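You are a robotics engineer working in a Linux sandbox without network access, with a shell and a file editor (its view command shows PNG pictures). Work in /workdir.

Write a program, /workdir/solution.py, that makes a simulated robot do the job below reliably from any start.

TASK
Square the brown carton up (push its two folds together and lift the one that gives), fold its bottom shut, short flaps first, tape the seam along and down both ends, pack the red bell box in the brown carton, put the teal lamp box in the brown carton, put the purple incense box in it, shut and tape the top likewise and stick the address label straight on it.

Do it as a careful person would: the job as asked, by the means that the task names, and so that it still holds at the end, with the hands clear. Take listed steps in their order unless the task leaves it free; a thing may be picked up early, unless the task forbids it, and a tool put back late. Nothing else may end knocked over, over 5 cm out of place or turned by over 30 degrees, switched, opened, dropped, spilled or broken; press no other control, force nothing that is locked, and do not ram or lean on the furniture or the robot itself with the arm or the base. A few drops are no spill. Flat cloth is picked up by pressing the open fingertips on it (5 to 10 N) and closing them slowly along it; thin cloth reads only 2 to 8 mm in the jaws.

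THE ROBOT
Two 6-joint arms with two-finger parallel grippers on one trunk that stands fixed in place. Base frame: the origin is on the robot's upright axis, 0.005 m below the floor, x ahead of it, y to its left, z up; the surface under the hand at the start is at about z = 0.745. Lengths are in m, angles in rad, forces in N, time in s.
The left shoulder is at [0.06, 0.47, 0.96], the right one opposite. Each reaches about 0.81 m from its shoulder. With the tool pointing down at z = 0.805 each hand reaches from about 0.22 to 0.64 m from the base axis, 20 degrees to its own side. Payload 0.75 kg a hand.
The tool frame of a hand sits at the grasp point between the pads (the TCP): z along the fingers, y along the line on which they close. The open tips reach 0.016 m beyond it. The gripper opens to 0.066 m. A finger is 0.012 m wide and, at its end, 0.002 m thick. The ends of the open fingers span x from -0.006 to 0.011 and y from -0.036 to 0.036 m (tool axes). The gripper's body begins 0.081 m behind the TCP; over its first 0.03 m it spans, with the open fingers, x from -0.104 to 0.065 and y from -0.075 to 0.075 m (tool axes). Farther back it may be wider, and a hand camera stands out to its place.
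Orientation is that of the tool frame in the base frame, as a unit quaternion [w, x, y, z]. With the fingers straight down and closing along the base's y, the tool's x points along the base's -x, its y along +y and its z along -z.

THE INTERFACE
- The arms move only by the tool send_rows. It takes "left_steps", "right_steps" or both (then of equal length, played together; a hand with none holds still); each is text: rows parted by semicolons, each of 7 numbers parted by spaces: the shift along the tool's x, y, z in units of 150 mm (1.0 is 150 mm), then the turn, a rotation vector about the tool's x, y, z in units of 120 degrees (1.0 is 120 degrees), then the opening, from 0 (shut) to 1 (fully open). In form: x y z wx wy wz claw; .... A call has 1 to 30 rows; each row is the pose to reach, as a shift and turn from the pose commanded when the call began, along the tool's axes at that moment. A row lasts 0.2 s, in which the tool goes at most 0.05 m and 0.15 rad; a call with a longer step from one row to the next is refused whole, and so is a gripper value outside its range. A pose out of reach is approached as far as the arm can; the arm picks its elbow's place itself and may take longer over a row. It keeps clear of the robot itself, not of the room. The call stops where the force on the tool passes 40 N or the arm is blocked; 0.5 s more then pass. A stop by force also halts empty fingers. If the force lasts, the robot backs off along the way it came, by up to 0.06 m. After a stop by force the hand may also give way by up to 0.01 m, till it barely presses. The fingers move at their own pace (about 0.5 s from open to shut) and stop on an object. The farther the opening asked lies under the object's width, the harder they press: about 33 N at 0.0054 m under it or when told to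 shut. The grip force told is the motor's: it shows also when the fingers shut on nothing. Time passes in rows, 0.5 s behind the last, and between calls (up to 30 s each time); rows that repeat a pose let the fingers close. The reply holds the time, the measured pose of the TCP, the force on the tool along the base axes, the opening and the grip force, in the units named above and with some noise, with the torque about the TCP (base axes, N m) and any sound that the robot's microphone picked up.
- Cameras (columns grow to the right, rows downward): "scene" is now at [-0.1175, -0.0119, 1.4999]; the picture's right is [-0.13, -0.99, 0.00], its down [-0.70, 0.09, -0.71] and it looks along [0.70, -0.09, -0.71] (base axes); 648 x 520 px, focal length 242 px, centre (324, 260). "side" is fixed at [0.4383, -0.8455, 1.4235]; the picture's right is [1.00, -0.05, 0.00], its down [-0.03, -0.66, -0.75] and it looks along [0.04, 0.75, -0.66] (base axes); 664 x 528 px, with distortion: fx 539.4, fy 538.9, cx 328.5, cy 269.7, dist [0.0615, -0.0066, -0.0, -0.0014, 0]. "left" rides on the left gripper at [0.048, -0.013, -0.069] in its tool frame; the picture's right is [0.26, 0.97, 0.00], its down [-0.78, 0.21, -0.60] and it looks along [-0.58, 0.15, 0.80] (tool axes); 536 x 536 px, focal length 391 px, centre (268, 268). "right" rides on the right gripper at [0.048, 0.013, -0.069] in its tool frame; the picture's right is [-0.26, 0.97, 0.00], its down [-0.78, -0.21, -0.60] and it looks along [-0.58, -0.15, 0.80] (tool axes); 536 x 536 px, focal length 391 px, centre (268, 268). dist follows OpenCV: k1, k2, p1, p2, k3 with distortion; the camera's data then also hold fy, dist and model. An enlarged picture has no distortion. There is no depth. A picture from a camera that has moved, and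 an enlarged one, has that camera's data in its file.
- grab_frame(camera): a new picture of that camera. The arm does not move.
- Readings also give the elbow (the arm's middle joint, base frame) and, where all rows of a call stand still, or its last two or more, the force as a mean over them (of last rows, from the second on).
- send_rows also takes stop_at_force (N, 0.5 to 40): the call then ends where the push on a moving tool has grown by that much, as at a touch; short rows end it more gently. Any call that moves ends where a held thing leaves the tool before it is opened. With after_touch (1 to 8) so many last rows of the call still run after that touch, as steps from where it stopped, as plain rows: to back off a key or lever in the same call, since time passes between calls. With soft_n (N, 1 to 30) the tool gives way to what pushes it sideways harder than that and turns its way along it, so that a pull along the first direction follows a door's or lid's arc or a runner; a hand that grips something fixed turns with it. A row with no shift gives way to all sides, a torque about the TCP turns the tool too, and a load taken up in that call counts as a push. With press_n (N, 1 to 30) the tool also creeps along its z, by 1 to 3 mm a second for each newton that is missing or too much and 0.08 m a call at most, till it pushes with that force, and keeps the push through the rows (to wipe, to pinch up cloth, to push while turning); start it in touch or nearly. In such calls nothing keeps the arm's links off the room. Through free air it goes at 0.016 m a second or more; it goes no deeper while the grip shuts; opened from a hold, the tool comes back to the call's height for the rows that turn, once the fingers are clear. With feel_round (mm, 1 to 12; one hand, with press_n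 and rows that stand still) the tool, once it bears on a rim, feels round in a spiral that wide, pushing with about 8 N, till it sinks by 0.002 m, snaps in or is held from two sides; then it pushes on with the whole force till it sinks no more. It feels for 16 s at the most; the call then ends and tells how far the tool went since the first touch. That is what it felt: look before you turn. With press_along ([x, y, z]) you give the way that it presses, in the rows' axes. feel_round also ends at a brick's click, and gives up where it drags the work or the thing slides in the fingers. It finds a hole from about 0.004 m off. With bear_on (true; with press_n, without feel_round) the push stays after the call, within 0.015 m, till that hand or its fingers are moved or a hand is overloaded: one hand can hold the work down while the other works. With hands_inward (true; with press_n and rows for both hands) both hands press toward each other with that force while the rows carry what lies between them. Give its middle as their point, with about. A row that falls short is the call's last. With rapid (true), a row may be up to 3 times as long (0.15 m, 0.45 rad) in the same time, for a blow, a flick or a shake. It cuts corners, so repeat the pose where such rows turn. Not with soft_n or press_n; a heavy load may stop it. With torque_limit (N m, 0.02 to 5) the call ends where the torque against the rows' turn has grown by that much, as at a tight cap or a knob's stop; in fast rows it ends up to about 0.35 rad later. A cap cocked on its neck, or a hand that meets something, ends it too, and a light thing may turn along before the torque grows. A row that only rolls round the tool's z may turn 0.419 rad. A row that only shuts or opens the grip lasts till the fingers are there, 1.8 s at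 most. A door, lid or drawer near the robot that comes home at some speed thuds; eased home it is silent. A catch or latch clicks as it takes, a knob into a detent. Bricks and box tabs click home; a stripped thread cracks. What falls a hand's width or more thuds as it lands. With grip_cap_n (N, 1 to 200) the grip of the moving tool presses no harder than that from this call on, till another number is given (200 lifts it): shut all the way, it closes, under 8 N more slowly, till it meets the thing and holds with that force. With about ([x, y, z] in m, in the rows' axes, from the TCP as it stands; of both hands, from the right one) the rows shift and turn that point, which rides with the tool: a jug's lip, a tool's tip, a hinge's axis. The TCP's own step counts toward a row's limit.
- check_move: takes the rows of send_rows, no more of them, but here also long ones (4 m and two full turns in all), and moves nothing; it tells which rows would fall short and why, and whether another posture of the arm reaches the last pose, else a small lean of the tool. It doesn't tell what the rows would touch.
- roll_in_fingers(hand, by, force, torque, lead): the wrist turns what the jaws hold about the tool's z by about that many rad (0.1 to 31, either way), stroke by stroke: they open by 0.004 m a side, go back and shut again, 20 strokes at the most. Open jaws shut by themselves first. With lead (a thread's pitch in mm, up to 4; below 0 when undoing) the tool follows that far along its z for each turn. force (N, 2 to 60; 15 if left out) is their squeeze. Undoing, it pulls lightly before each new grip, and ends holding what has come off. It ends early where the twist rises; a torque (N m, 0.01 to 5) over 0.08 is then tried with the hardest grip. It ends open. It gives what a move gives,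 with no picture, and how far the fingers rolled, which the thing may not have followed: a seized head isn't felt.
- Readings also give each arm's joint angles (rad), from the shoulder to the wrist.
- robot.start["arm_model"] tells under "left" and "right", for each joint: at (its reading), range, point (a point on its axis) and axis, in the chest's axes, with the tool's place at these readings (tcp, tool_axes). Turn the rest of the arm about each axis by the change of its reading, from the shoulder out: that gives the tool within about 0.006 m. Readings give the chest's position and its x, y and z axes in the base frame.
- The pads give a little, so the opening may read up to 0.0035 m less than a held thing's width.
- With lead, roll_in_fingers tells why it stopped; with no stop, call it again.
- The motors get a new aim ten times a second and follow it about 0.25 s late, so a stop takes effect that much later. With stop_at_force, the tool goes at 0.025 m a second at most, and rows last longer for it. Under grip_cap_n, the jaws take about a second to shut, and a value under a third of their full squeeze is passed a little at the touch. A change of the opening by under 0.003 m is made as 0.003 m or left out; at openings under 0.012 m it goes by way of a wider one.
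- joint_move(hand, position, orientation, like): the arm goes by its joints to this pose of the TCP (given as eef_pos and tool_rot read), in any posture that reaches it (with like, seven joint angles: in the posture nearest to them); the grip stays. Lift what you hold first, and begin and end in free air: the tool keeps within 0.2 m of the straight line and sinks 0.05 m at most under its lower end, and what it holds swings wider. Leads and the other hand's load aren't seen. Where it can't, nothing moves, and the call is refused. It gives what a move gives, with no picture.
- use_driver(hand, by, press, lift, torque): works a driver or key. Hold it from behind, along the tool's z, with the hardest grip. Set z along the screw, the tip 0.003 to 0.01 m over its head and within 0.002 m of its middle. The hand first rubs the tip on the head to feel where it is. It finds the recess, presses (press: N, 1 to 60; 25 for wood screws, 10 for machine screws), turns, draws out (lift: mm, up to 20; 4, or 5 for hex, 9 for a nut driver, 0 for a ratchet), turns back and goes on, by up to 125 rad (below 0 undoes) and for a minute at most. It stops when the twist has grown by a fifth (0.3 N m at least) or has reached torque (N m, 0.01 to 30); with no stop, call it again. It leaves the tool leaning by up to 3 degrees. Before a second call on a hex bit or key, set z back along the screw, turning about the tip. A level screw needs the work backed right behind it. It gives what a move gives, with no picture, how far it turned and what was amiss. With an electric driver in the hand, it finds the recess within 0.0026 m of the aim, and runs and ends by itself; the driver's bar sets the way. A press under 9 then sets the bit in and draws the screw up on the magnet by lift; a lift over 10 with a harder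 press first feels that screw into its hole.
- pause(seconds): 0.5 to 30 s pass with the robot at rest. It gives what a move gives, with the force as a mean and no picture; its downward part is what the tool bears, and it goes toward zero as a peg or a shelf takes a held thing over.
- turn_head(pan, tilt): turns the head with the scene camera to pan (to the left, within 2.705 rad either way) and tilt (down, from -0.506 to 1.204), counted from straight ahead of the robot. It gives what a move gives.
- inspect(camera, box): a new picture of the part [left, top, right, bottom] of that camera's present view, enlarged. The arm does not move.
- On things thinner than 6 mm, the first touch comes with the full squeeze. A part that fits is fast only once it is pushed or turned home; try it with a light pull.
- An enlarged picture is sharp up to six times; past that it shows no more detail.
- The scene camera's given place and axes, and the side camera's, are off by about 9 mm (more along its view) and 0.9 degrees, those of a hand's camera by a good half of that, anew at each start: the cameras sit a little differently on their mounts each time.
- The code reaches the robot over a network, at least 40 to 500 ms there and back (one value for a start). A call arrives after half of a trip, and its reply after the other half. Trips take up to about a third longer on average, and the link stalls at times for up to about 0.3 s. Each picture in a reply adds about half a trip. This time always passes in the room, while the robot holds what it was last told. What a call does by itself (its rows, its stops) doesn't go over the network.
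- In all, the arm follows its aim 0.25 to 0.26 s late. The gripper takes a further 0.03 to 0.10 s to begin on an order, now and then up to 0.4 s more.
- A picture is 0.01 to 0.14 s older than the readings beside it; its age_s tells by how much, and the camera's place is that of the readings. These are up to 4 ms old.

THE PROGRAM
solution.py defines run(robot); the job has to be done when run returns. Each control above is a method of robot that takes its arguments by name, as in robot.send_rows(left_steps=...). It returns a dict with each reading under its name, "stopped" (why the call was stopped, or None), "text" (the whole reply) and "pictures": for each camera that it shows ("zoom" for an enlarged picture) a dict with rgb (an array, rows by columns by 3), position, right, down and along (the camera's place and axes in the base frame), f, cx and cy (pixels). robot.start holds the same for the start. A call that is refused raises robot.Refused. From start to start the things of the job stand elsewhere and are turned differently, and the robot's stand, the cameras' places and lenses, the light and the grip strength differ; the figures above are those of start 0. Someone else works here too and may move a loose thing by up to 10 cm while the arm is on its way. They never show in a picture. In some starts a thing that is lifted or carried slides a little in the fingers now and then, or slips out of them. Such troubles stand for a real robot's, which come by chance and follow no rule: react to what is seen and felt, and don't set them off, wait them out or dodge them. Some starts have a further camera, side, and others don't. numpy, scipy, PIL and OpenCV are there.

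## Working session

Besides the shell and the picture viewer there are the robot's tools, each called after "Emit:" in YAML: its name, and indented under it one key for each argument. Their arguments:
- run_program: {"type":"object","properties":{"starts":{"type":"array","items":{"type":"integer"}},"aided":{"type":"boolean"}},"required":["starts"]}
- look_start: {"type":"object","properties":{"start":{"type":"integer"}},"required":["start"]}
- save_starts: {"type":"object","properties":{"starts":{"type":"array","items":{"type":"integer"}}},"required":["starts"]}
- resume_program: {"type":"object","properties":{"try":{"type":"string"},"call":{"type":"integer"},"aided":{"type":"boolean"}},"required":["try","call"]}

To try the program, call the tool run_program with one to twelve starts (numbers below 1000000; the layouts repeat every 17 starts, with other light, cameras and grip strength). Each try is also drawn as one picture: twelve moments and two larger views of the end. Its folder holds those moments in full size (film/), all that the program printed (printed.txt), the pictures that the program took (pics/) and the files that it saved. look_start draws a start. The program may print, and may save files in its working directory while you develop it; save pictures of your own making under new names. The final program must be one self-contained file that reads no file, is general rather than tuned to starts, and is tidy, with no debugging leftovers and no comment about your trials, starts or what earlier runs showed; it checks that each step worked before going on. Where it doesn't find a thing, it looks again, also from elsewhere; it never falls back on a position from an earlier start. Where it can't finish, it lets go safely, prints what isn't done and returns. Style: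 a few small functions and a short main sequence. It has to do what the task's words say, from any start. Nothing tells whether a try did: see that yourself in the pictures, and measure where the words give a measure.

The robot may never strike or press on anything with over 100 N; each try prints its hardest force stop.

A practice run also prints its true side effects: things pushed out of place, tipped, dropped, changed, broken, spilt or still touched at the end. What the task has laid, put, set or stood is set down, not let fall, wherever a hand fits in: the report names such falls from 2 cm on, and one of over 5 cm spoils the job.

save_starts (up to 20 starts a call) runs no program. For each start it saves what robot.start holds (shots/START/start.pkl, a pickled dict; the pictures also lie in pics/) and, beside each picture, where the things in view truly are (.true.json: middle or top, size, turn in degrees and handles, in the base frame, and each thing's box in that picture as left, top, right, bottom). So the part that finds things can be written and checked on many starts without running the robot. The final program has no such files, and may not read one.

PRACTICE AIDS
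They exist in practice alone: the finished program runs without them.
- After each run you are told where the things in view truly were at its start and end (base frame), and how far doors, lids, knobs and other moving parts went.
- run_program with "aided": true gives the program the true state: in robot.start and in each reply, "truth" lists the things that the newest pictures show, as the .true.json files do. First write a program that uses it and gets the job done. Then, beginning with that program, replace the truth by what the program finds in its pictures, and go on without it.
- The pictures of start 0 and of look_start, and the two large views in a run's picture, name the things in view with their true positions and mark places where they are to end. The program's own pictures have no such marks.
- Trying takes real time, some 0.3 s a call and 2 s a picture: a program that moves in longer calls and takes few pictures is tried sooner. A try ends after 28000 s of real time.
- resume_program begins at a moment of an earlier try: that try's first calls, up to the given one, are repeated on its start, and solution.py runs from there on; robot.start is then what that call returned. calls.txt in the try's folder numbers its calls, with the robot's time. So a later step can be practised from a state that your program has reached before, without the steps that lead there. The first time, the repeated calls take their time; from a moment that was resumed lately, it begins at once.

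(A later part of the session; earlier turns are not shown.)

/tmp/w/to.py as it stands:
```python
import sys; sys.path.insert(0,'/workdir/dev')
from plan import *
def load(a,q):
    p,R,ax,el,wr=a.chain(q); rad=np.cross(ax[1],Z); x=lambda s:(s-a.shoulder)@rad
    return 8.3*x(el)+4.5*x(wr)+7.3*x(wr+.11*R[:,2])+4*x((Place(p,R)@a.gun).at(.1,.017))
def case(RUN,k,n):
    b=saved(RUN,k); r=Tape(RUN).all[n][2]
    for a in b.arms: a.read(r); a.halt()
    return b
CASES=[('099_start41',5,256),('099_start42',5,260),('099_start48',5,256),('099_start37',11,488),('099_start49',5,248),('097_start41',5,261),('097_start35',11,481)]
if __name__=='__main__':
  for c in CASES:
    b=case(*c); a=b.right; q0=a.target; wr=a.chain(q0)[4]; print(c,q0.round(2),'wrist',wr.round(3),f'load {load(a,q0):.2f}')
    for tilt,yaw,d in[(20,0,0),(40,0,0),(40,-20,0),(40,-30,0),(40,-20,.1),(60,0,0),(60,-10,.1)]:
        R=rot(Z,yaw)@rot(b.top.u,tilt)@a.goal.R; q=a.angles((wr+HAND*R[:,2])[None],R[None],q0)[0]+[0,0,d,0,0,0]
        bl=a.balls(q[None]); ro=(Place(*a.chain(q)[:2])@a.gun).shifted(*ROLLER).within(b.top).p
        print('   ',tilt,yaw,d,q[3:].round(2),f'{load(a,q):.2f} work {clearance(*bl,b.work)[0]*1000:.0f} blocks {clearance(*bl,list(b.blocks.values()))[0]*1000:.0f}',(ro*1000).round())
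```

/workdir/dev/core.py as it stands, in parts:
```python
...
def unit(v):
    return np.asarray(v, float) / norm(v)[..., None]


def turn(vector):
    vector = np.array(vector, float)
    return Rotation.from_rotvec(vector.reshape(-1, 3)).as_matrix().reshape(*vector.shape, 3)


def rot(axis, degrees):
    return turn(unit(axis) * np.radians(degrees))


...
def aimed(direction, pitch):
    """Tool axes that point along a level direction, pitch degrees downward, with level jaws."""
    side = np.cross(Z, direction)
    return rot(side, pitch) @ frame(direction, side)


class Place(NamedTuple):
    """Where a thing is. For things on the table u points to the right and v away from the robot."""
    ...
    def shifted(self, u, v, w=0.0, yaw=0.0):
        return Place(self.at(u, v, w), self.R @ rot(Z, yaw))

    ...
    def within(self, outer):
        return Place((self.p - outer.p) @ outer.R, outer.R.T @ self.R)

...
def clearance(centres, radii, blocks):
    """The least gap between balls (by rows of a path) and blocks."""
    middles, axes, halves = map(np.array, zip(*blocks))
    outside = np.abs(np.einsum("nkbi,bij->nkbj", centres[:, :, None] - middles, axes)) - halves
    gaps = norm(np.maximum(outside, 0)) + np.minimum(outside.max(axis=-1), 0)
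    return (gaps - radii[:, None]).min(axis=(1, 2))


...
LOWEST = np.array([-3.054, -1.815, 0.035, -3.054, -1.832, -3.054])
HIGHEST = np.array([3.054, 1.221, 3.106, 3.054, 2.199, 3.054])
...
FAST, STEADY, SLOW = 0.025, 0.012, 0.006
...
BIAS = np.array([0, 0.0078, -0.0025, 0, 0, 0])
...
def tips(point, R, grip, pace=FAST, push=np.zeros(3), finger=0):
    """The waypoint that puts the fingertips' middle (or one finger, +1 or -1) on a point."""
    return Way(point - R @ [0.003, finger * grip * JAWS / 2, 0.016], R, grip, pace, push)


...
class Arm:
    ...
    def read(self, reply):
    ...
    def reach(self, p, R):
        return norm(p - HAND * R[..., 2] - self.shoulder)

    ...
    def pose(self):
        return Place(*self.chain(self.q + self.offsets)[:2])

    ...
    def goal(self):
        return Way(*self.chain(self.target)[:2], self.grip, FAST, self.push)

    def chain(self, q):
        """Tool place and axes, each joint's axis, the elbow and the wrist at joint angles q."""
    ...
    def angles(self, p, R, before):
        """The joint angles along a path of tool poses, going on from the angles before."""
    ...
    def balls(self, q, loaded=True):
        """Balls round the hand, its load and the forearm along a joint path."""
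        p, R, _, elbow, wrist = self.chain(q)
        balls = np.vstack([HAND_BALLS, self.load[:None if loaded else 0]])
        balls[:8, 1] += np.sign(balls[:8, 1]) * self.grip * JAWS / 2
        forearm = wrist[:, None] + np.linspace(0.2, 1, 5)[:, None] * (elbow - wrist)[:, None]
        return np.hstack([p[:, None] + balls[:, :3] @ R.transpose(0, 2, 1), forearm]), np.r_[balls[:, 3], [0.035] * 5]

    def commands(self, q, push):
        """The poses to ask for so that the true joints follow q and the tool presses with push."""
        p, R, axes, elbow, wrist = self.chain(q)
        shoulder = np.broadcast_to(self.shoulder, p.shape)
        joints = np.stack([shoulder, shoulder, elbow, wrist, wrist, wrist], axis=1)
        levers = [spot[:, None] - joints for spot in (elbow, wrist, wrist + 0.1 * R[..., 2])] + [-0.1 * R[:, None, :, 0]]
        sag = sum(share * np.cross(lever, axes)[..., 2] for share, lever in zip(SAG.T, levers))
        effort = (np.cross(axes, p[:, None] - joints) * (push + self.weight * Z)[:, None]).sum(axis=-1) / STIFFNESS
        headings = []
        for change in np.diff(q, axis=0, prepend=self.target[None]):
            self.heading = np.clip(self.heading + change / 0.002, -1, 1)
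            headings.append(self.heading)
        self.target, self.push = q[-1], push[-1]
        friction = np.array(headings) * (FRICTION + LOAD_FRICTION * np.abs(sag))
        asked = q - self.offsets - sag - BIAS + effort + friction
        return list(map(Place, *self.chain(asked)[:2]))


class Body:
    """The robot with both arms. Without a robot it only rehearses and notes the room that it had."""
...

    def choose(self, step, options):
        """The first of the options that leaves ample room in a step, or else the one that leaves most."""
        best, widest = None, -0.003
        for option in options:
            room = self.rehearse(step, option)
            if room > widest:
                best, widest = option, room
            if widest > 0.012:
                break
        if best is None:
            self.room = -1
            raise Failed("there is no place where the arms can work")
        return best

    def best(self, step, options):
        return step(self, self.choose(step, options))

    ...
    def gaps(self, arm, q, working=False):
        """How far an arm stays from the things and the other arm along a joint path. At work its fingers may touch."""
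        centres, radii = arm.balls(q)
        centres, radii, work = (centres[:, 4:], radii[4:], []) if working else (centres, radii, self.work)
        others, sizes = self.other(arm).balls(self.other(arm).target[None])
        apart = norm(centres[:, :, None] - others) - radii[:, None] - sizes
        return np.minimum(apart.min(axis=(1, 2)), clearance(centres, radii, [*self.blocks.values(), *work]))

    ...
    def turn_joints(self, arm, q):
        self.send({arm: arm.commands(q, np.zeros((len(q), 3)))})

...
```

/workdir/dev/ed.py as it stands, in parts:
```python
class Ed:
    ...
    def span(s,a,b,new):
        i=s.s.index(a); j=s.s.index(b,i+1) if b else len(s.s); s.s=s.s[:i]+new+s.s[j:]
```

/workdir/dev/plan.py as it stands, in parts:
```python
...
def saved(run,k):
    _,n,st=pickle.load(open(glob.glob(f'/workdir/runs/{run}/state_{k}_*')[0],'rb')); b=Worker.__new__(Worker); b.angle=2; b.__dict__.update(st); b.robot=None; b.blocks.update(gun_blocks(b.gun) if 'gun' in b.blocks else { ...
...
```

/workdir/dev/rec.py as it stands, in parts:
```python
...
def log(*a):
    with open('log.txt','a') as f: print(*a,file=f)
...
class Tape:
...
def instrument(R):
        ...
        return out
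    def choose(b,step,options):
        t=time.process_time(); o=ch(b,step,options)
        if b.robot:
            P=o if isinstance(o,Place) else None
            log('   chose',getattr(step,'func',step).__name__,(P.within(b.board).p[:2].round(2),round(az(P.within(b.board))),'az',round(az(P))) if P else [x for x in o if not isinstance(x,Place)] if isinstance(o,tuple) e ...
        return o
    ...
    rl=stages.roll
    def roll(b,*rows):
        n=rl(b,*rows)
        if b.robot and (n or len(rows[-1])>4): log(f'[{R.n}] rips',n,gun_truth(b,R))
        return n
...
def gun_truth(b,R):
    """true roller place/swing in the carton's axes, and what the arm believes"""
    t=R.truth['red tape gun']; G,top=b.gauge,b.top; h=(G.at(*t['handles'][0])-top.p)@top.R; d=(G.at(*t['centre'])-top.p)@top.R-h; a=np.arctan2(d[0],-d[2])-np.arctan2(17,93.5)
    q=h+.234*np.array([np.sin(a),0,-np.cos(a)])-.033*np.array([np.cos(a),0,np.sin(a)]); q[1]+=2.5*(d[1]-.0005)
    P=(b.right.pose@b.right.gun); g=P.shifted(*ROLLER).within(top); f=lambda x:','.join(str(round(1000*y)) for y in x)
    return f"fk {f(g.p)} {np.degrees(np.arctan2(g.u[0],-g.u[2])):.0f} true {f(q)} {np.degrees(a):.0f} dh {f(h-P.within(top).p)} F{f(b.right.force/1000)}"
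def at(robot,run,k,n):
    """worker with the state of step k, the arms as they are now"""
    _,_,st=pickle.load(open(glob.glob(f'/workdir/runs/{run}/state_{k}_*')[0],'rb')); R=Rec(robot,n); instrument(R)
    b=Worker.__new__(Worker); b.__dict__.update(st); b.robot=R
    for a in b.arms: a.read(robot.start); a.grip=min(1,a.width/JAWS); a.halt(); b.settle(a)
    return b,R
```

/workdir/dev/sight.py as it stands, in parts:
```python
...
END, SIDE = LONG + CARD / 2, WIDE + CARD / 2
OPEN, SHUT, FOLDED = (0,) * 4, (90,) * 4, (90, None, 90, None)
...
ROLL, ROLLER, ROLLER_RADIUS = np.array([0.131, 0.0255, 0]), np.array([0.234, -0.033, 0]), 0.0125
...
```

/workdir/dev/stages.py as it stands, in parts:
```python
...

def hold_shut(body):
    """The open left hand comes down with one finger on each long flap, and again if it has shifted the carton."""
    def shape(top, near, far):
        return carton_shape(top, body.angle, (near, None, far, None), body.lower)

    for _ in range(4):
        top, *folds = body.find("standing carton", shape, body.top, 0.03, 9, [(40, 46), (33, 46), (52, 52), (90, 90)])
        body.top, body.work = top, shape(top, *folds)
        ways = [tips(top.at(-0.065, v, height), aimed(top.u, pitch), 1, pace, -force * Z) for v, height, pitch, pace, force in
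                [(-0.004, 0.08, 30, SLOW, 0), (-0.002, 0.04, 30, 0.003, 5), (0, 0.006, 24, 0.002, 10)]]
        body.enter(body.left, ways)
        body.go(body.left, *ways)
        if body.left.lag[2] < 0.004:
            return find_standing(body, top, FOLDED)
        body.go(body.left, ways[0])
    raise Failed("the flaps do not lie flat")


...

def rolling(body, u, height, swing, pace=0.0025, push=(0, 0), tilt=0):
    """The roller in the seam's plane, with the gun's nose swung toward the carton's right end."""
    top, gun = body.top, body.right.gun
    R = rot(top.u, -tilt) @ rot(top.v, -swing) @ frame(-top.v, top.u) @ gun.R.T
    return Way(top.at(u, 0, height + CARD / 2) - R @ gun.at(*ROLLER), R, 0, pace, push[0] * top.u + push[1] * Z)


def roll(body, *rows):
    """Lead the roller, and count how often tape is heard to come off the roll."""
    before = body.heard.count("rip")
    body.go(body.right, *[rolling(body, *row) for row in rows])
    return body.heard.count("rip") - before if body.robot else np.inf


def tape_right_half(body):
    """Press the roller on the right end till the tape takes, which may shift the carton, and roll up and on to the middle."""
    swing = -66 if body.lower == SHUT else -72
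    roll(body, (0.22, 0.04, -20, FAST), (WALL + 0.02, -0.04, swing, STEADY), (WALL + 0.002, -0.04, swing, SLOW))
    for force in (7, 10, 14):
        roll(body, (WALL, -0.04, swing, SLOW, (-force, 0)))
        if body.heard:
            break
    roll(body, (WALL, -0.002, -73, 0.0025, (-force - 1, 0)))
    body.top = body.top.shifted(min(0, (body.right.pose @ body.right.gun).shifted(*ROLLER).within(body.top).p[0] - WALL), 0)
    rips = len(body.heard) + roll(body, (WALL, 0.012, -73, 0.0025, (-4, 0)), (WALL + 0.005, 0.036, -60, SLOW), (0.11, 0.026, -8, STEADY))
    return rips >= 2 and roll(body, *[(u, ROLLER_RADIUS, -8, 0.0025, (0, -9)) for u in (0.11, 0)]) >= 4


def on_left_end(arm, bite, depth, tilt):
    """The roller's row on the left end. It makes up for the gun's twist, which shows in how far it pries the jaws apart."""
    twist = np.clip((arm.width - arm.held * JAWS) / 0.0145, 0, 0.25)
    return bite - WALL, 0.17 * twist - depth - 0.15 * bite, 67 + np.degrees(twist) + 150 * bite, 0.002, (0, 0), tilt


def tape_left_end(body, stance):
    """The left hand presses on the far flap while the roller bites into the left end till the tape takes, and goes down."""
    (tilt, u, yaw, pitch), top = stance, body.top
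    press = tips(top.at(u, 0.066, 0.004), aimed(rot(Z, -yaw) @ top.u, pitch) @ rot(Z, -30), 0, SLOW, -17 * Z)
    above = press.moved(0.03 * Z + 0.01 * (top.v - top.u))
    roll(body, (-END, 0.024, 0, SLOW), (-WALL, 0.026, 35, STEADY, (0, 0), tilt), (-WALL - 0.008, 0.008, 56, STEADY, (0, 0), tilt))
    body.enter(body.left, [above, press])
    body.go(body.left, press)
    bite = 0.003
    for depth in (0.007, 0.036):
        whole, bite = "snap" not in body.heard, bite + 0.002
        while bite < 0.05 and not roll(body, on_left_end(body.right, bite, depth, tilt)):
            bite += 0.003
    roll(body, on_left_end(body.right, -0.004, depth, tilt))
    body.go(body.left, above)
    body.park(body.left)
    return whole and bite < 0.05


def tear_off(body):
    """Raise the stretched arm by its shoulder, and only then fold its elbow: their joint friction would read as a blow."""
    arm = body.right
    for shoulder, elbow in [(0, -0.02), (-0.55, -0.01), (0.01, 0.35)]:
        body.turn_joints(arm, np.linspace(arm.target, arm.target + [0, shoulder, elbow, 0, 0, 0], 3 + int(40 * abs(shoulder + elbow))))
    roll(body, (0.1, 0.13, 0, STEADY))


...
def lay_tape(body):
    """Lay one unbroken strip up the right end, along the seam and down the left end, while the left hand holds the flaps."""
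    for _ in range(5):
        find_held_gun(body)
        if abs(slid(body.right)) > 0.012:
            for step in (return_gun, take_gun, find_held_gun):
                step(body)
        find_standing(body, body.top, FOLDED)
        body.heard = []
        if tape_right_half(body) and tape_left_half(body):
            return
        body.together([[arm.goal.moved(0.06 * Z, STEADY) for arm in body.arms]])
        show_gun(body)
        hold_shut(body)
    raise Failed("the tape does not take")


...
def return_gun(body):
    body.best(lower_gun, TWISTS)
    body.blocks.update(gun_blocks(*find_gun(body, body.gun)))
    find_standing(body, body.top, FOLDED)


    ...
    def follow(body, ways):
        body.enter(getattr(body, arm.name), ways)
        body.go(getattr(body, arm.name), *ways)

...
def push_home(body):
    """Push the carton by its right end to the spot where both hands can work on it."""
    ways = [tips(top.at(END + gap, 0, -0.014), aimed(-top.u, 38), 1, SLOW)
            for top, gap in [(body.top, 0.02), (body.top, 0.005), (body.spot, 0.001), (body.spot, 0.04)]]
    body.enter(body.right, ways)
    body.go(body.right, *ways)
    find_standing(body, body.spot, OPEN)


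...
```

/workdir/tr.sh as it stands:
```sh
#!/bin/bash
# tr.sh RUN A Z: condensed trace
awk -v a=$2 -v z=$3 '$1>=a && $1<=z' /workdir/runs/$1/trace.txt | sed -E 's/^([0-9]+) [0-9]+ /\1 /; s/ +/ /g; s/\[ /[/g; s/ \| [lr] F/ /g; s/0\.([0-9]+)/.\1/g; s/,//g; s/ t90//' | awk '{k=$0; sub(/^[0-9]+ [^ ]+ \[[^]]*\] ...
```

```bash
cd /workdir && python3 - <<'E'
import sys; sys.path.insert(0,'dev')
from ed import Ed
with Ed('stages') as e:
    e.span('def tear_off(body):','def tape_left_half','''def tear_off(body):
    """The stretched arm cannot lift the gun: its wrist tears the tape and swings the weight inward, before shoulder and elbow follow."""
    arm, turns = body.right, [(0, 0, 0, 0), (30, 0, 0, 0), (30, -45, 0, -1), (10, -45, -28, -2), (0, -30, -27, 20)]
    tilt, yaw, *joints = np.radians(np.vstack([np.linspace(a, b, 13) for a, b in zip(turns, turns[1:])])).T
    wrist = arm.chain(arm.target + np.transpose(joints) @ np.eye(6)[1:3])[4]
    R = turn(np.outer(yaw, Z)) @ turn(np.outer(tilt, body.top.u)) @ arm.goal.R
    body.turn_joints(arm, np.clip(arm.angles(wrist + HAND * R[..., 2], R, arm.target), LOWEST + 0.07, HIGHEST - 0.07))
    roll(body, (0.1, 0.13, 0, STEADY))


''')
E
cat dev/ed.py; grep -n "def tear_off" -A12 dev/stages.py | tail -5; cat > /tmp/w/to2.py <<'E'
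from to import *
for c in CASES:
    b=case(*c); a=b.right; a.grip=0; b.room=1
    def tj(arm,q):
        bl=a.balls(q); print(c[0][4:],q[25,3:].round(2),a.offsets[4].round(3),[round(load(a,x),2) for x in q[[0,12,25,28,32,38,51]]],'work',(clearance(*bl,b.work)[[0,4,12,19,25,38,51]]*1000).round(),'gaps',(b.gaps(a,q,True).min()*1000).round(),np.abs(np.diff(q,axis=0)).max().round(2))
        Body.turn_joints(b,arm,q)
    b.turn_joints=tj; tear_off(b); print('   room',round(b.room,3))
E
cd /tmp/w; OMP_NUM_THREADS=1 python3 to2.py | sed 's/np.float64//g'
```

```text
class Ed:
    def __init__(s,name): s.path=f'/workdir/dev/{name}.py'; s.s=open(s.path).read()
    def __enter__(s): return s
    def __exit__(s,t,*a):
        if not t: open(s.path,'w').write(s.s)
    def __call__(s,a,b):
        assert a in s.s,a
        s.s=s.s.replace(a,b)
    def span(s,a,b,new):
        i=s.s.index(a); j=s.s.index(b,i+1) if b else len(s.s); s.s=s.s[:i]+new+s.s[j:]
473-
474-
475-def tape_left_half(body):
476-    body.go(body.left, body.left.goal.moved(0.04 * Z - 0.03 * body.top.u))
477-    body.park(body.left)
start41 [ 0.88 -1.76 -2.65] 0.005 [(11.36), (11.19), (10.72), (10.51), (9.89), (8.58), (8.65)] work [ 10.  25.  79.  70.  86. 269. 113.] gaps 68.0 0.05
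   room 0.022
start42 [ 0.88 -1.76 -2.76] 0.021 [(11.47), (11.31), (10.78), (10.57), (9.95), (8.68), (8.78)] work [ 15.  35.  91.  83.  99. 270. 126.] gaps 73.0 0.05
   room 0.024
start48 [ 0.87 -1.76 -2.62] 0.01 [(11.39), (11.23), (10.77), (10.55), (9.92), (8.58), (8.68)] work [  5.  15.  68.  61.  78. 266. 103.] gaps 75.0 0.05
   room 0.02
start37 [ 1.05 -1.76 -2.36] -0.011 [(11.52), (11.39), (10.65), (10.53), (10.13), (9.17), (9.08)] work [  5.  17.  75.  68.  69. 262. 106.] gaps 24.0 0.04
   room 0.033
start49 [ 1.1  -1.76 -2.56] -0.011 [(10.94), (10.84), (10.12), (9.85), (9.13), (7.68), (7.85)] work [  4.  19.  76.  70.  77. 262. 103.] gaps 82.0 0.05
   room 0.032
start41 [ 1.04 -1.76 -2.73] 0.006 [(11.95), (11.84), (10.99), (10.75), (10.12), (8.74), (9.23)] work [  9.  26.  82.  74.  86. 272. 123.] gaps 82.0 0.05
   room 0.016
start35 [ 1.08 -1.76 -2.68] -0.028 [(12.03), (11.91), (11.05), (10.94), (10.61), (9.6), (9.74)] work [ 20.  42. 102.  95. 103. 299. 146.] gaps 33.0 0.05
   room 0.021
```

```bash
cd /workdir
cat > solution.py <<'E'
import sys; sys.path.insert(0,'/workdir/dev')
from rec import *
def run(robot):
    b,R=at(robot,'099_start41',5,256); arm=b.right; arm.grip=0; b.heard=[]
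    try:
        tear_off(b); log(b.heard,gun_truth(b,R)); return_gun(b); log('done')
    except Failed as e: log('FAILED',e)
E
```

```text
(no output)
```

Emit:
resume_program:
  try: "099_start41"
  call: 256
  aided: true

```text
start 41: the program ran to its end; ended at 863 s after 14 calls; force stops 0; side effects: none; picture: runs/102_start41/film.png
truly, at the start (base frame, m): brown carton middle [0.397, -0.072, 0.734], turned -80.0 degrees; red bell box middle [0.46, 0.238, 0.782], turned -81.0 degrees; brown carton inside top [0.353, -0.08, 0.821], turned -80.0 degrees; teal lamp box middle [0.476, 0.139, 0.774], turned -81.0 degrees; purple incense box middle [0.552, 0.202, 0.762], turned -81.0 degrees; address label middle [0.33, 0.166, 0.819], turned -81.0 degrees; brown carton left bottom flap middle [0.302, -0.054, 0.741], turned to 0.0 degrees (shut 90.0, open 0.0); brown carton front bottom flap middle [0.305, -0.089, 0.734], turned to 0.0 degrees (shut 90.0, open 0.0); brown carton left wall middle [0.391, -0.038, 0.741], turned to 2.0 degrees (shut 90.0, open 0.0); label feeder middle [0.355, 0.17, 0.782], turned -81.0 degrees; brown carton back bottom flap middle [0.336, -0.256, 0.744], turned to 0.0 degrees (shut 90.0, open 0.0); brown carton back wall middle [0.428, -0.239, 0.744], turned to 178.0 degrees (shut 90.0, open 0.0); brown carton left top flap middle [0.479, -0.021, 0.741], turned to 0.0 degrees (shut 90.0, open 0.0); brown carton front top flap middle [0.49, -0.055, 0.734], turned to 0.0 degrees (shut 90.0, open 0.0); brown carton right bottom flap middle [0.346, -0.29, 0.737], turned to -0.0 degrees (shut 90.0, open 0.0); brown carton right wall middle [0.435, -0.274, 0.737], turned to 2.0 degrees (shut 90.0, open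 0.0)
truly, at the end (base frame, m): brown carton middle [0.3, -0.154, 0.869], turned -67.0 degrees; red bell box middle [0.46, 0.238, 0.782], turned -81.0 degrees; brown carton inside top [0.38, -0.12, 0.913], turned -67.0 degrees; teal lamp box middle [0.476, 0.139, 0.774], turned -81.0 degrees; purple incense box middle [0.552, 0.202, 0.762], turned -81.0 degrees; address label middle [0.33, 0.166, 0.819], turned -81.0 degrees; red tape gun middle [0.51, -0.508, 0.773], turned 10.0 degrees; tape gun board middle [0.534, -0.5, 0.738], turned -81.0 degrees; brown carton right wall middle [0.429, -0.234, 0.869], turned to 88.9 degrees (shut 90.0, open 0.0); brown carton right top flap middle [0.428, -0.234, 0.779], turned to -0.0 degrees (shut 90.0, open 0.0); brown carton right bottom flap middle [0.412, -0.194, 0.914], turned to 92.4 degrees (shut 90.0, open 0.0); brown carton front bottom flap middle [0.34, -0.137, 0.919], turned to 90.2 degrees (shut 90.0, open 0.0); brown carton front top flap middle [0.301, -0.154, 0.775], turned to 0.5 degrees (shut 90.0, open 0.0); brown carton back bottom flap middle [0.421, -0.106, 0.919], turned to 90.3 degrees (shut 90.0, open 0.0); brown carton back wall middle [0.461, -0.089, 0.869], turned to 91.1 degrees (shut 90.0, open 0.0); label feeder middle [0.355, 0.17, 0.782], turned -81.0 degrees
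truly, parts that move: brown carton left bottom flap turns from 90 (shut) to 0 (open) degrees: 0 at the start, 0 to 90 on the way, 90 at the end; brown carton front bottom flap turns from 90 (shut) to 0 (open) degrees: 0 at the start, 0 to 90.2 on the way, 90.2 at the end; brown carton left wall turns from 90 (shut) to 0 (open) degrees: 2 at the start, 2 to 88.9 on the way, 88.9 at the end; brown carton back bottom flap turns from 90 (shut) to 0 (open) degrees: 0 at the start, 0 to 90.3 on the way, 90.3 at the end; brown carton back wall turns from 90 (shut) to 0 (open) degrees: 178 at the start, 91.1 to 178 on the way, 91.1 at the end; brown carton left top flap turns from 90 (shut) to 0 (open) degrees: 0 at the start, 0 to 0 on the way, 0 at the end; brown carton front top flap turns from 90 (shut) to 0 (open) degrees: 0 at the start, 0 to 0.5 on the way, 0.5 at the end; brown carton right bottom flap turns from 90 (shut) to 0 (open) degrees: -0 at the start, -0 to 92.4 on the way, 92.4 at the end
```

```bash
cd /workdir; sed -E 's/the force on the tool passed.*//' runs/102_start41/log.txt | cut -c1-200; awk '/== 9/,0' runs/099_start47/log.txt | sed -E 's/the force on the tool passed.*//' | cut -c1-190 | head -40; grep chose runs/099_start47/log.txt | grep work_at
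```

```text
[259] tear_off:471:  heard: snap
['snap'] fk 99,0,132 -0 true 97,-14,128 -1 dh 1,0,-4 F6,7,-7
   chose lower_gun 0 room 24 cpu 0
[269] tape gun [0.89] moved[12 -5] 0 err[2 0] -0 
[270] standing carton [0.68] moved[-2  2] 1 88.7 err[0 0 0] 0 90 bbf=90 fbf=90 rbf=92
done
== 9 fold_flaps call 389 t=1240
[402] overbend:288: stopped in row 1 (right hand): the held thing left the tool; the commanded pose is now the measured one
[408] standing carton [0.83] moved[0 0] -1 91.7 err[ 0 -1  1] -0 90 bbf=90 fbf=90 lbf=90 ltf=100 lw=88 rtf=93
   chose <lambda> 34 room 20 cpu 0
[429] standing carton [0.83] moved[1 1] -0 40.8 46.2 err[  0 -74   1] -0 90 btf=41 ftf=46 lbf=90 ltf=89 lw=88 rbf=90 rtf=93
   TIGHT hold_shut:316 left q3 -3
   TIGHT hold_shut:317 left q3 -3
[434] hold_shut:317:  left hand out of reach, approached as far as the arm can: row 11 (row 11: the arm can't take that pose from this posture; short by 0.004 m and 0.0 rad)
[435] hold_shut:317:  left hand out of reach, approached as far as the arm can: row 2 (row 2: joint 4 at its end (1 is at the shoulder); short by 0.004 m and 0.0 rad)
   TIGHT hold_shut:320 left q3 -3 jerk -65
[436] hold_shut:320:  left hand out of reach, approached as far as the arm can: row 1 (row 1: joint 4 at its end (1 is at the shoulder); short by 0.018 m and 0.017 rad)
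[437] standing carton [0.79] moved[0 0] 0 49.9 53.3 err[  4 -62   1] -0 90 btf=49 fbf=90 ftf=53 lbf=90 ltf=89 lw=88 rbf=90 rtf=93
   TIGHT hold_shut:316 left q3 -4
   TIGHT hold_shut:317 left q3 -4
[440] hold_shut:317:  left hand out of reach, approached as far as the arm can: row 12 (row 12: the arm can't take that pose from this posture; short by 0.006 m and 0.0 rad)
   TIGHT hold_shut:320 left jerk -52
[442] hold_shut:320:  left hand out of reach, approached as far as the arm can: row 1 (row 1: the arm can't take that pose from this posture; short by 0.007 m and 0.0 rad)
[443] standing carton [0.81] moved[0 0] -0 54.6 54.7 err[  6 -55   1] -1 90 btf=54 fbf=90 ftf=56 lbf=90 ltf=89 lw=88 rbf=90 rtf=93
[447] hold_shut:317:  left hand out of reach, approached as far as the arm can: row 11 (row 11: the arm can't take that pose from this posture; short by 0.004 m and 0.0 rad)
   TIGHT hold_shut:320 left jerk -52
[449] hold_shut:320:  left hand out of reach, approached as far as the arm can: row 1 (row 1: the arm can't take that pose from this posture; short by 0.01 m and 0.0 rad)
[450] standing carton [0.75] moved[-9 17] -6 51.2 50.4 err[ -2 -58   1] 0 90 bbf=90 btf=41 ftf=50 lbf=90 ltf=89 lw=88 rbf=90 rtf=93
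[455] standing carton [0.78] moved[-1  2] -1 91.9 err[-1  0  1] 1 90 bbf=90 btf=90 fbf=90 ftf=90 lbf=90 ltf=90 lw=88 rtf=93
== 10 take_gun call 456 t=1430
   chose <lambda> 0 room 20 cpu 0
[461] tape gun [0.88] moved[4 0] -1 err[1 0] 1 
== 11 lay_tape call 477 t=1477
[480] tape gun in the hand [0.63] moved[2 2] 5 err[-1  1  0] -15 
[481] standing carton [0.74] moved[0 0] -0 92.1 err[0 0 1] 1 90 bbf=90 btf=90 fbf=90 ftf=90 lbf=90 ltf=90 lw=88 rtf=93
   TIGHT roll:422 right q4 -9
[482] roll:422:  right hand out of reach, approached as far as the arm can: row 21 (row 21: joint 5 at its end (1 is at the shoulder); short by 0.012 m and 0.052 rad)
   TIGHT roll:422 right q4 -9
[483] rips 0 fk 150,-3,-30 -58 true 149,-5,-31 -58 dh 0,1,-2 F-2,0,2
   TIGHT roll:422 right q4 -9
[484] rips 0 fk 145,-3,-31 -58 true 145,-5,-32 -58 dh 0,0,-1 F-3,-1,0
   TIGHT roll:422 right q4 -9
[485] rips 0 fk 139,-6,-32 -58 true 138,-8,-31 -59 dh 0,0,-1 F-2,2,4
   TIGHT roll:422 right q4 -8
[486] rips 0 fk 135,-4,7 -64 true 135,-5,6 -64 dh 0,1,-1 F4,-1,-18
[492] standing carton [0.85] moved[0 0] -0 53.9 53.2 err[ -2 -56   1] 0 90 bbf=90 btf=53 fbf=90 ftf=53 lbf=90 ltf=89 lw=88 rtf=93
   chose work_at (array([ 0.27, -0.07]), 21, 'az', -68) room 13 cpu 0
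   chose work_at (array([ 0.3 , -0.07]), 25, 'az', -64) room 10 cpu 49
```

```bash
cd /workdir && for r in runs/09[4-9]_*; do grep -B1 "== 9" $r/log.txt | head -1 | grep standing | sed "s|^|${r:5} |" | cut -c1-90; done; for r in runs/09[679]_*; do echo ${r:5} $(grep "chose work_at" $r/log.txt | sed -E 's/.*array\(//; s/[]),[]//g; s/.az.//' | tr '\n' '|'); done
```

```text
094_start35 [597] standing carton [0.81] moved[1 5] -2 91.5 err[ 2 -1  1] 0 90 bbf=90 fbf=
094_start36 [385] standing carton [0.85] moved[2 5] -2 91.7 err[1 0 2] -0 90 bbf=90 fbf=90
094_start45 [426] standing carton [0.9] moved[-1  6] -1 90.7 err[-1  1  3] 0 90 bbf=90 fbf
096_start39 [379] standing carton [0.82] moved[1 3] -2 91.3 err[ 1 -1  0] 1 90 bbf=90 fbf=
096_start40 [446] standing carton [0.79] moved[0 2] -3 91.9 err[ 0  0 -1] 0 90 bbf=90 fbf=
096_start46 [393] standing carton [0.85] moved[-1  1] -3 91.8 err[ 0 -1  1] 0 90 bbf=90 fb
097_start35 [377] standing carton [0.81, 0.74] moved[-1 -2] -2 91.4 err[ 2 -1  1] -0 90 bb
097_start43 [401] standing carton [0.81, 0.74] moved[-1 -1] -2 91.9 err[0 0 1] 0 90 bbf=90
097_start44 [382] standing carton [0.8, 0.84] moved[ 0 -1] -2 91.4 err[0 0 1] -0 90 bbf=90
099_start37 [386] standing carton [0.85] moved[ 1 -1] -2 92.0 err[1 0 0] -0 90 bbf=90 fbf=
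099_start47 [388] standing carton [0.82] moved[-1 -1] -3 91.9 err[0 0 1] 0 90 bbf=90 fbf=9
099_start49 [394] standing carton [0.82] moved[ 0 -2] -3 91.7 err[ 0  0 -2] 0 90 bbf=90 fb
096_start35 0.29 -0.06 22 -72 room 13 cpu 3|
096_start37 0.32 -0.06 26 -68 room 13 cpu 3|
096_start39 0.27 -0.06 18 -68 room 14 cpu 0| 0.27 -0.04 26 -60 room 4 cpu 32|
096_start40 0.3 -0.07 25 -72 room 14 cpu 2| 0.27 -0.07 33 -64 room 4 cpu 18|
096_start45 0.27 -0.07 36 -68 room 8 cpu 9| 0.27 -0.07 44 -60 room 5 cpu 21|
096_start46 0.27 -0.07 31 -68 room 13 cpu 0| 0.27 -0.07 39 -60 room 4 cpu 27|
097_start35 0.32 -0.06 26 -68 room 13 cpu 4| 0.32 -0.04 26 -68 room 10 cpu 28|
097_start37 0.32 -0.07 26 -68 room 12 cpu 3|
097_start41 0.27 -0.09 13 -68 room 13 cpu 1| 0.32 -0.09 13 -68 room 10 cpu 37|
097_start42 0.27 -0.07 14 -72 room 13 cpu 1| 0.32 -0.07 18 -68 room 10 cpu 39|
097_start43 0.3 -0.07 30 -72 room 8 cpu 6| 0.32 -0.06 34 -68 room 7 cpu 37|
097_start44 0.27 -0.06 21 -68 room 13 cpu 0| 0.32 -0.07 21 -68 room 10 cpu 35|
097_start45 0.27 -0.07 36 -68 room 8 cpu 10|
099_start37 0.32 -0.06 26 -68 room 12 cpu 5| 0.32 -0.04 26 -68 room 10 cpu 51|
099_start41 0.3 -0.09 13 -68 room 13 cpu 7|
099_start42 0.27 -0.06 15 -72 room 13 cpu 1|
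099_start45 0.27 -0.06 36 -68 room 8 cpu 14| 0.27 -0.06 44 -60 room 8 cpu 28|
099_start47 0.27 -0.07 21 -68 room 13 cpu 0| 0.3 -0.07 25 -64 room 10 cpu 49|
099_start48 0.3 -0.06 30 -72 room 12 cpu 7|
099_start49 0.27 -0.09 16 -72 room 12 cpu 2| 0.3 -0.09 24 -64 room 9 cpu 59|
099_start50 0.27 -0.04 24 -72 room -2 cpu 5|
```

```bash
cd /workdir && python3 - <<'E'
import sys; sys.path.insert(0,'dev')
from ed import Ed
with Ed('core') as e:
    e("asked = q - self.offsets - sag - BIAS + effort + friction","asked = np.clip(q - self.offsets - sag - BIAS + effort + friction, LOWEST + 0.005, HIGHEST - 0.005)")
    e("def choose(self, step, options):","def choose(self, step, options, ample=0.012):")
    e("if widest > 0.012:","if widest > ample:")
    e("""    def best(self, step, options):
        return step(self, self.choose(step, options))""","""    def best(self, step, options, ample=0.012):
        return step(self, self.choose(step, options, ample))""")
with Ed('rec') as e:
    e("def choose(b,step,options):","def choose(b,step,options,*a):"); e("o=ch(b,step,options)","o=ch(b,step,options,*a)")
with Ed('stages') as e:
    e("aimed(-top.u, 38), 1, SLOW)","aimed(rot(Z, body.angle - 90) @ -top.u, 38), 1, SLOW)")
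    e("""        ways = [tips(top.at(-0.065, v, height), aimed(top.u, pitch), 1,""","""        ways = [tips(top.at(-0.065, v, height), aimed(askew(body.left, top.shifted(-0.26, 0)), pitch), 1,""")
    e("def hold_shut(body):",'''def askew(arm, wrist):
    """A place's u, turned out of line with the forearm if need be, since a straight wrist cannot be steered."""
    bend = np.degrees(np.cross(unit((wrist.p - arm.shoulder) * [1, 1, 0]), wrist.u)[2])
    return rot(Z, np.copysign(max(0, 9 - abs(bend)), bend)) @ wrist.u


def hold_shut(body):''')
    e.span("def tape_right_half(body):","def on_left_end",'''def tape_right_half(body, tilt):
    """Press the roller on the right end till the tape takes, which may shift the carton, and roll up and on to the middle."""
    swing = -66 if body.lower == SHUT else -72
    roll(body, (0.22, 0.04, -20, FAST), (WALL + 0.02, -0.04, swing, STEADY), (WALL + 0.002, -0.04, swing, SLOW), tilt=tilt)
    for force in (7, 10, 14):
        roll(body, (WALL, -0.04, swing, SLOW, (-force, 0)), tilt=tilt)
        if body.heard:
            break
    roll(body, (WALL, -0.002, -73, 0.0025, (-force - 1, 0)), tilt=tilt)
    body.top = body.top.shifted(min(0, (body.right.pose @ body.right.gun).shifted(*ROLLER).within(body.top).p[0] - WALL), 0)
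    roll(body, (WALL, 0.012, -73, 0.0025, (-4, 0)), (WALL + 0.005, 0.036, -60, SLOW), tilt=tilt)
    rips = len(body.heard) + roll(body, (0.11, 0.026, -8, STEADY))
    return rips >= 2 and roll(body, *[(u, ROLLER_RADIUS, -8, 0.0025, (0, -9)) for u in (0.11, 0)]) >= 4


''')
    e("def rolling(body, u, height, swing, pace=0.0025, push=(0, 0), tilt=0):","def rolling(body, tilt, u, height, swing, pace, push=(0, 0)):")
    e("def roll(body, *rows):","def roll(body, *rows, tilt=0):")
    e("rolling(body, *row)","rolling(body, tilt, *row)")
    e("def on_left_end(arm, bite, depth, tilt):","def on_left_end(arm, bite, depth):")
    e("150 * bite, 0.002, (0, 0), tilt","150 * bite, 0.002")
    e("    roll(body, (-END, 0.024, 0, SLOW), (-WALL, 0.026, 35, STEADY, (0, 0), tilt), (-WALL - 0.008, 0.008, 56, STEADY, (0, 0), tilt))",
      "    roll(body, (-END, 0.024, 0, SLOW))\n    roll(body, (-WALL, 0.026, 35, STEADY), (-WALL - 0.008, 0.008, 56, STEADY), tilt=tilt)")
    e("on_left_end(body.right, bite, depth, tilt))","on_left_end(body.right, bite, depth), tilt=tilt)")
    e("on_left_end(body.right, -0.004, depth, tilt))","on_left_end(body.right, -0.004, depth), tilt=tilt)")
    e("if tape_right_half(body) and","if body.best(tape_right_half, (0, 4, 8, 12), 0.002) and")
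with Ed('rec') as e:
    e("def roll(b,*rows):\n        n=rl(b,*rows)","def roll(b,*rows,**k):\n        n=rl(b,*rows,**k)")
    e("len(rows[-1])>4)","len(rows[-1])>4 or rows[-1][3]==.002)")
E
awk '/== 8/,0' runs/099_start45/log.txt | sed -E 's/the force on the tool passed.*//' | cut -c1-210 | tail -16; grep -n "class Item" -A16 dev/sight.py
```

```text
[354] standing carton [0.88] moved[0 0] 0 92.2 err[-2  0  3] -0 90 bbf=90 fbf=90 rbf=90
[355] purple incense box [1.0] moved[0 1] 0 0.036 err[1 1] 0 
   chose <lambda> [0.007, 0, 28, 50] room 5 cpu 0
[360] purple incense box [1.0] moved[0 0] -0 0.036 err[1 1] 0 
[369] purple incense box [0.99] moved[-6 27] 5 0.036 err[1 1] -1 
   chose <lambda> [0.007, 0, 38, 50] room 5 cpu 0
[374] purple incense box [0.99] moved[0 0] 0 0.036 err[0 1] -0 
[382] purple incense box [0.57, 0.67] moved[-14  50] 16 0.036 err[-3  0] -2 
   chose <lambda> [0.007, 90, 38, 50] room 5 cpu 0
[387] purple incense box [0.72] moved[0 2] -2 0.036 err[-1  0] -4 
[394] pick:554:  left hand out of reach, approached as far as the arm can: row 2 (row 2: the arm can't take that pose from this posture; short by 0.007 m and 0.017 rad)
[412] NOT FOUND purple incense box []
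[432] NOT FOUND purple incense box []
[451] NOT FOUND purple incense box []
[470] NOT FOUND purple incense box []
FAILED Failed('the purple incense box is not to be seen') find:303 < find_item:8 < pick:547 < put_in:579 < insist:328 < pack:601 [0.509, -0.197, 0.798] y-60.0 t90 bbf=90 fbf=90 rbf=90
15:class Item(NamedTuple):
16-    """A box to pack: its size and hue, its place along the carton and the hand's lean there."""
17-    name: str
18-    size: tuple
19-    hue: float
20-    slot: float
21-    lean: float
22-
23-
24-ITEMS = [Item("red bell box", (0.05, 0.05, 0.075), 358, -0.056, 24), Item("teal lamp box", (0.052, 0.052, 0.06), 180, 0.004, 24),
25-         Item("purple incense box", (0.13, 0.042, 0.036), 285, -0.032, -15)]
26-
27-
28-def standing(place, length, width, height):
29-    return place.block((-length / 2, -width / 2, 0), (length / 2, width / 2, height))
30-
31-
```

```bash
cd /workdir && ./tr.sh 099_start45 356 397 110 | cut -d' ' -f1-6 ; grep -h -A1 "purple incense box \[" runs/09[4-9]_*/log.txt | grep chose | awk '{print $3,$4,$5,$6}' | sort | uniq -c; python3 - <<'E'
import sys; sys.path.insert(0,'/workdir/dev')
from plan import *
b=saved('099_start45',8); a=b.left
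for i,(n,k,r) in enumerate(Tape('099_start45').all):
    if 358<=i<=378 and 'left_eef_pos' in r:
        a.read(r); t=[t for t in r['truth'] if t['name'].startswith('purple')]
        if t: t=t[0]; P=b.gauge@Place(np.array(t['centre']),rot(Z,t['yaw'])); print(i,t['centre'],t['yaw'],t['tilt'],'tips in item',(a.pose.shifted(.003,0,.016).within(P).p*1000).round(),a.width,round(a.reach(*a.pose),3))
E
```

```text
356 hover:543 [10 -1 5] w56
358 hover:543 [-21 8 2] w56
362 pick:550 [-17 5 12] w18
363 pack:600 [-10 4 10] w0
364 pack:600 [-16 6 1] w31
366 pack:600 [12 -3 5] w31
370 hover:543 [0 -1 0] w56
371 hover:543 [-18 7 0] w56
372 hover:543 [-22 8 2] w56
376 pick:550 [7 -3 10] w0
377 pack:600 [12 -5 1] w13
379 pack:600 [10 -2 5] w13
383 hover:543 [0 0 0] w56
385 hover:543 [-20 8 2] w56
389 pick:550 [14 -4 7] w27
390 pick:554 [20 -10 -2] w1
391 pick:554 [8 -9 -4] w1
393 pick:554 [-2 2 2] w66
395 pass_on:565 [1 0 -7] w66
      1 (array([ 0.27, -0.04]), 26,
      1 (array([ 0.27, -0.06]), 44,
      1 (array([ 0.27, -0.07]), 33,
      1 (array([ 0.27, -0.07]), 39,
      1 (array([ 0.27, -0.07]), 44,
      1 (array([ 0.3 , -0.04]),
      1 (array([ 0.3 , -0.07]),
      2 (array([ 0.3 , -0.09]),
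      3 (array([ 0.32, -0.04]), 26,
      1 (array([ 0.32, -0.06]), 34,
      1 (array([ 0.32, -0.07]), 18,
      1 (array([ 0.32, -0.07]), 21,
      1 (array([ 0.32, -0.09]), 13,
      4 [0, 0, 0, 60]
      7 [0, 0, 0, 66]
      1 [0, 0, 15, 60]
      3 [0, 0, 60] room
      6 [0, 0, 66] room
      1 [0, 15, 60] room
      2 [0, 28, 60] room
      1 [0, 38, 50] room
      1 [0.007, 0, 15, 35]
      1 [0.007, 0, 28, 50]
      1 [0.007, 0, 28, 68]
      1 [0.007, 0, 38, 35]
      1 [0.007, 0, 38, 50]
      1 [0.007, 90, 38, 50]
358 [0.62, 0.085, 0.776] -104.0 0 tips in item [-40.   1.  61.] 0.056 0.587
359 [0.62, 0.085, 0.776] -104.0 0 tips in item [-40.   2.  61.] 0.056 0.588
361 [0.623, 0.084, 0.778] -104.0 7 tips in item [-39.  -0.  20.] 0.056 0.587
362 [0.638, 0.076, 0.775] -93.0 0 tips in item [-42.  -8.  24.] 0.018 0.587
363 [0.643, 0.077, 0.775] -95.0 0 tips in item [-40. -15.  24.] 0.0 0.587
364 [0.649, 0.078, 0.776] -99.0 0 tips in item [-36. -24.  23.] 0.031 0.587
365 [0.647, 0.084, 0.776] -98.0 0 tips in item [-62. -32.  84.] 0.031 0.575
366 [0.647, 0.084, 0.776] -98.0 0 tips in item [-249. -189.  347.] 0.031 0.48
367 [0.647, 0.084, 0.776] -98.0 0 tips in item [-274. -224.  367.] 0.031 0.462
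368 [0.647, 0.084, 0.776] -98.0 0 tips in item [-275. -225.  367.] 0.031 0.462
370 [0.647, 0.084, 0.776] -98.0 0 tips in item [-275. -225.  367.] 0.056 0.462
371 [0.647, 0.084, 0.776] -98.0 0 tips in item [-66.  -7. 110.] 0.056 0.574
372 [0.647, 0.084, 0.776] -98.0 0 tips in item [-40.   1.  62.] 0.056 0.584
373 [0.647, 0.084, 0.776] -98.0 0 tips in item [-40.   1.  60.] 0.056 0.584
375 [0.658, 0.081, 0.774] -96.0 25 tips in item [-41.  -7.  23.] 0.056 0.581
376 [0.675, 0.08, 0.772] -85.0 8 tips in item [-39. -17.  28.] 0.0 0.582
377 [0.677, 0.082, 0.771] -87.0 11 tips in item [-36. -20.  30.] 0.013 0.583
378 [0.675, 0.087, 0.771] -86.0 12 tips in item [-63. -30.  89.] 0.013 0.565
```

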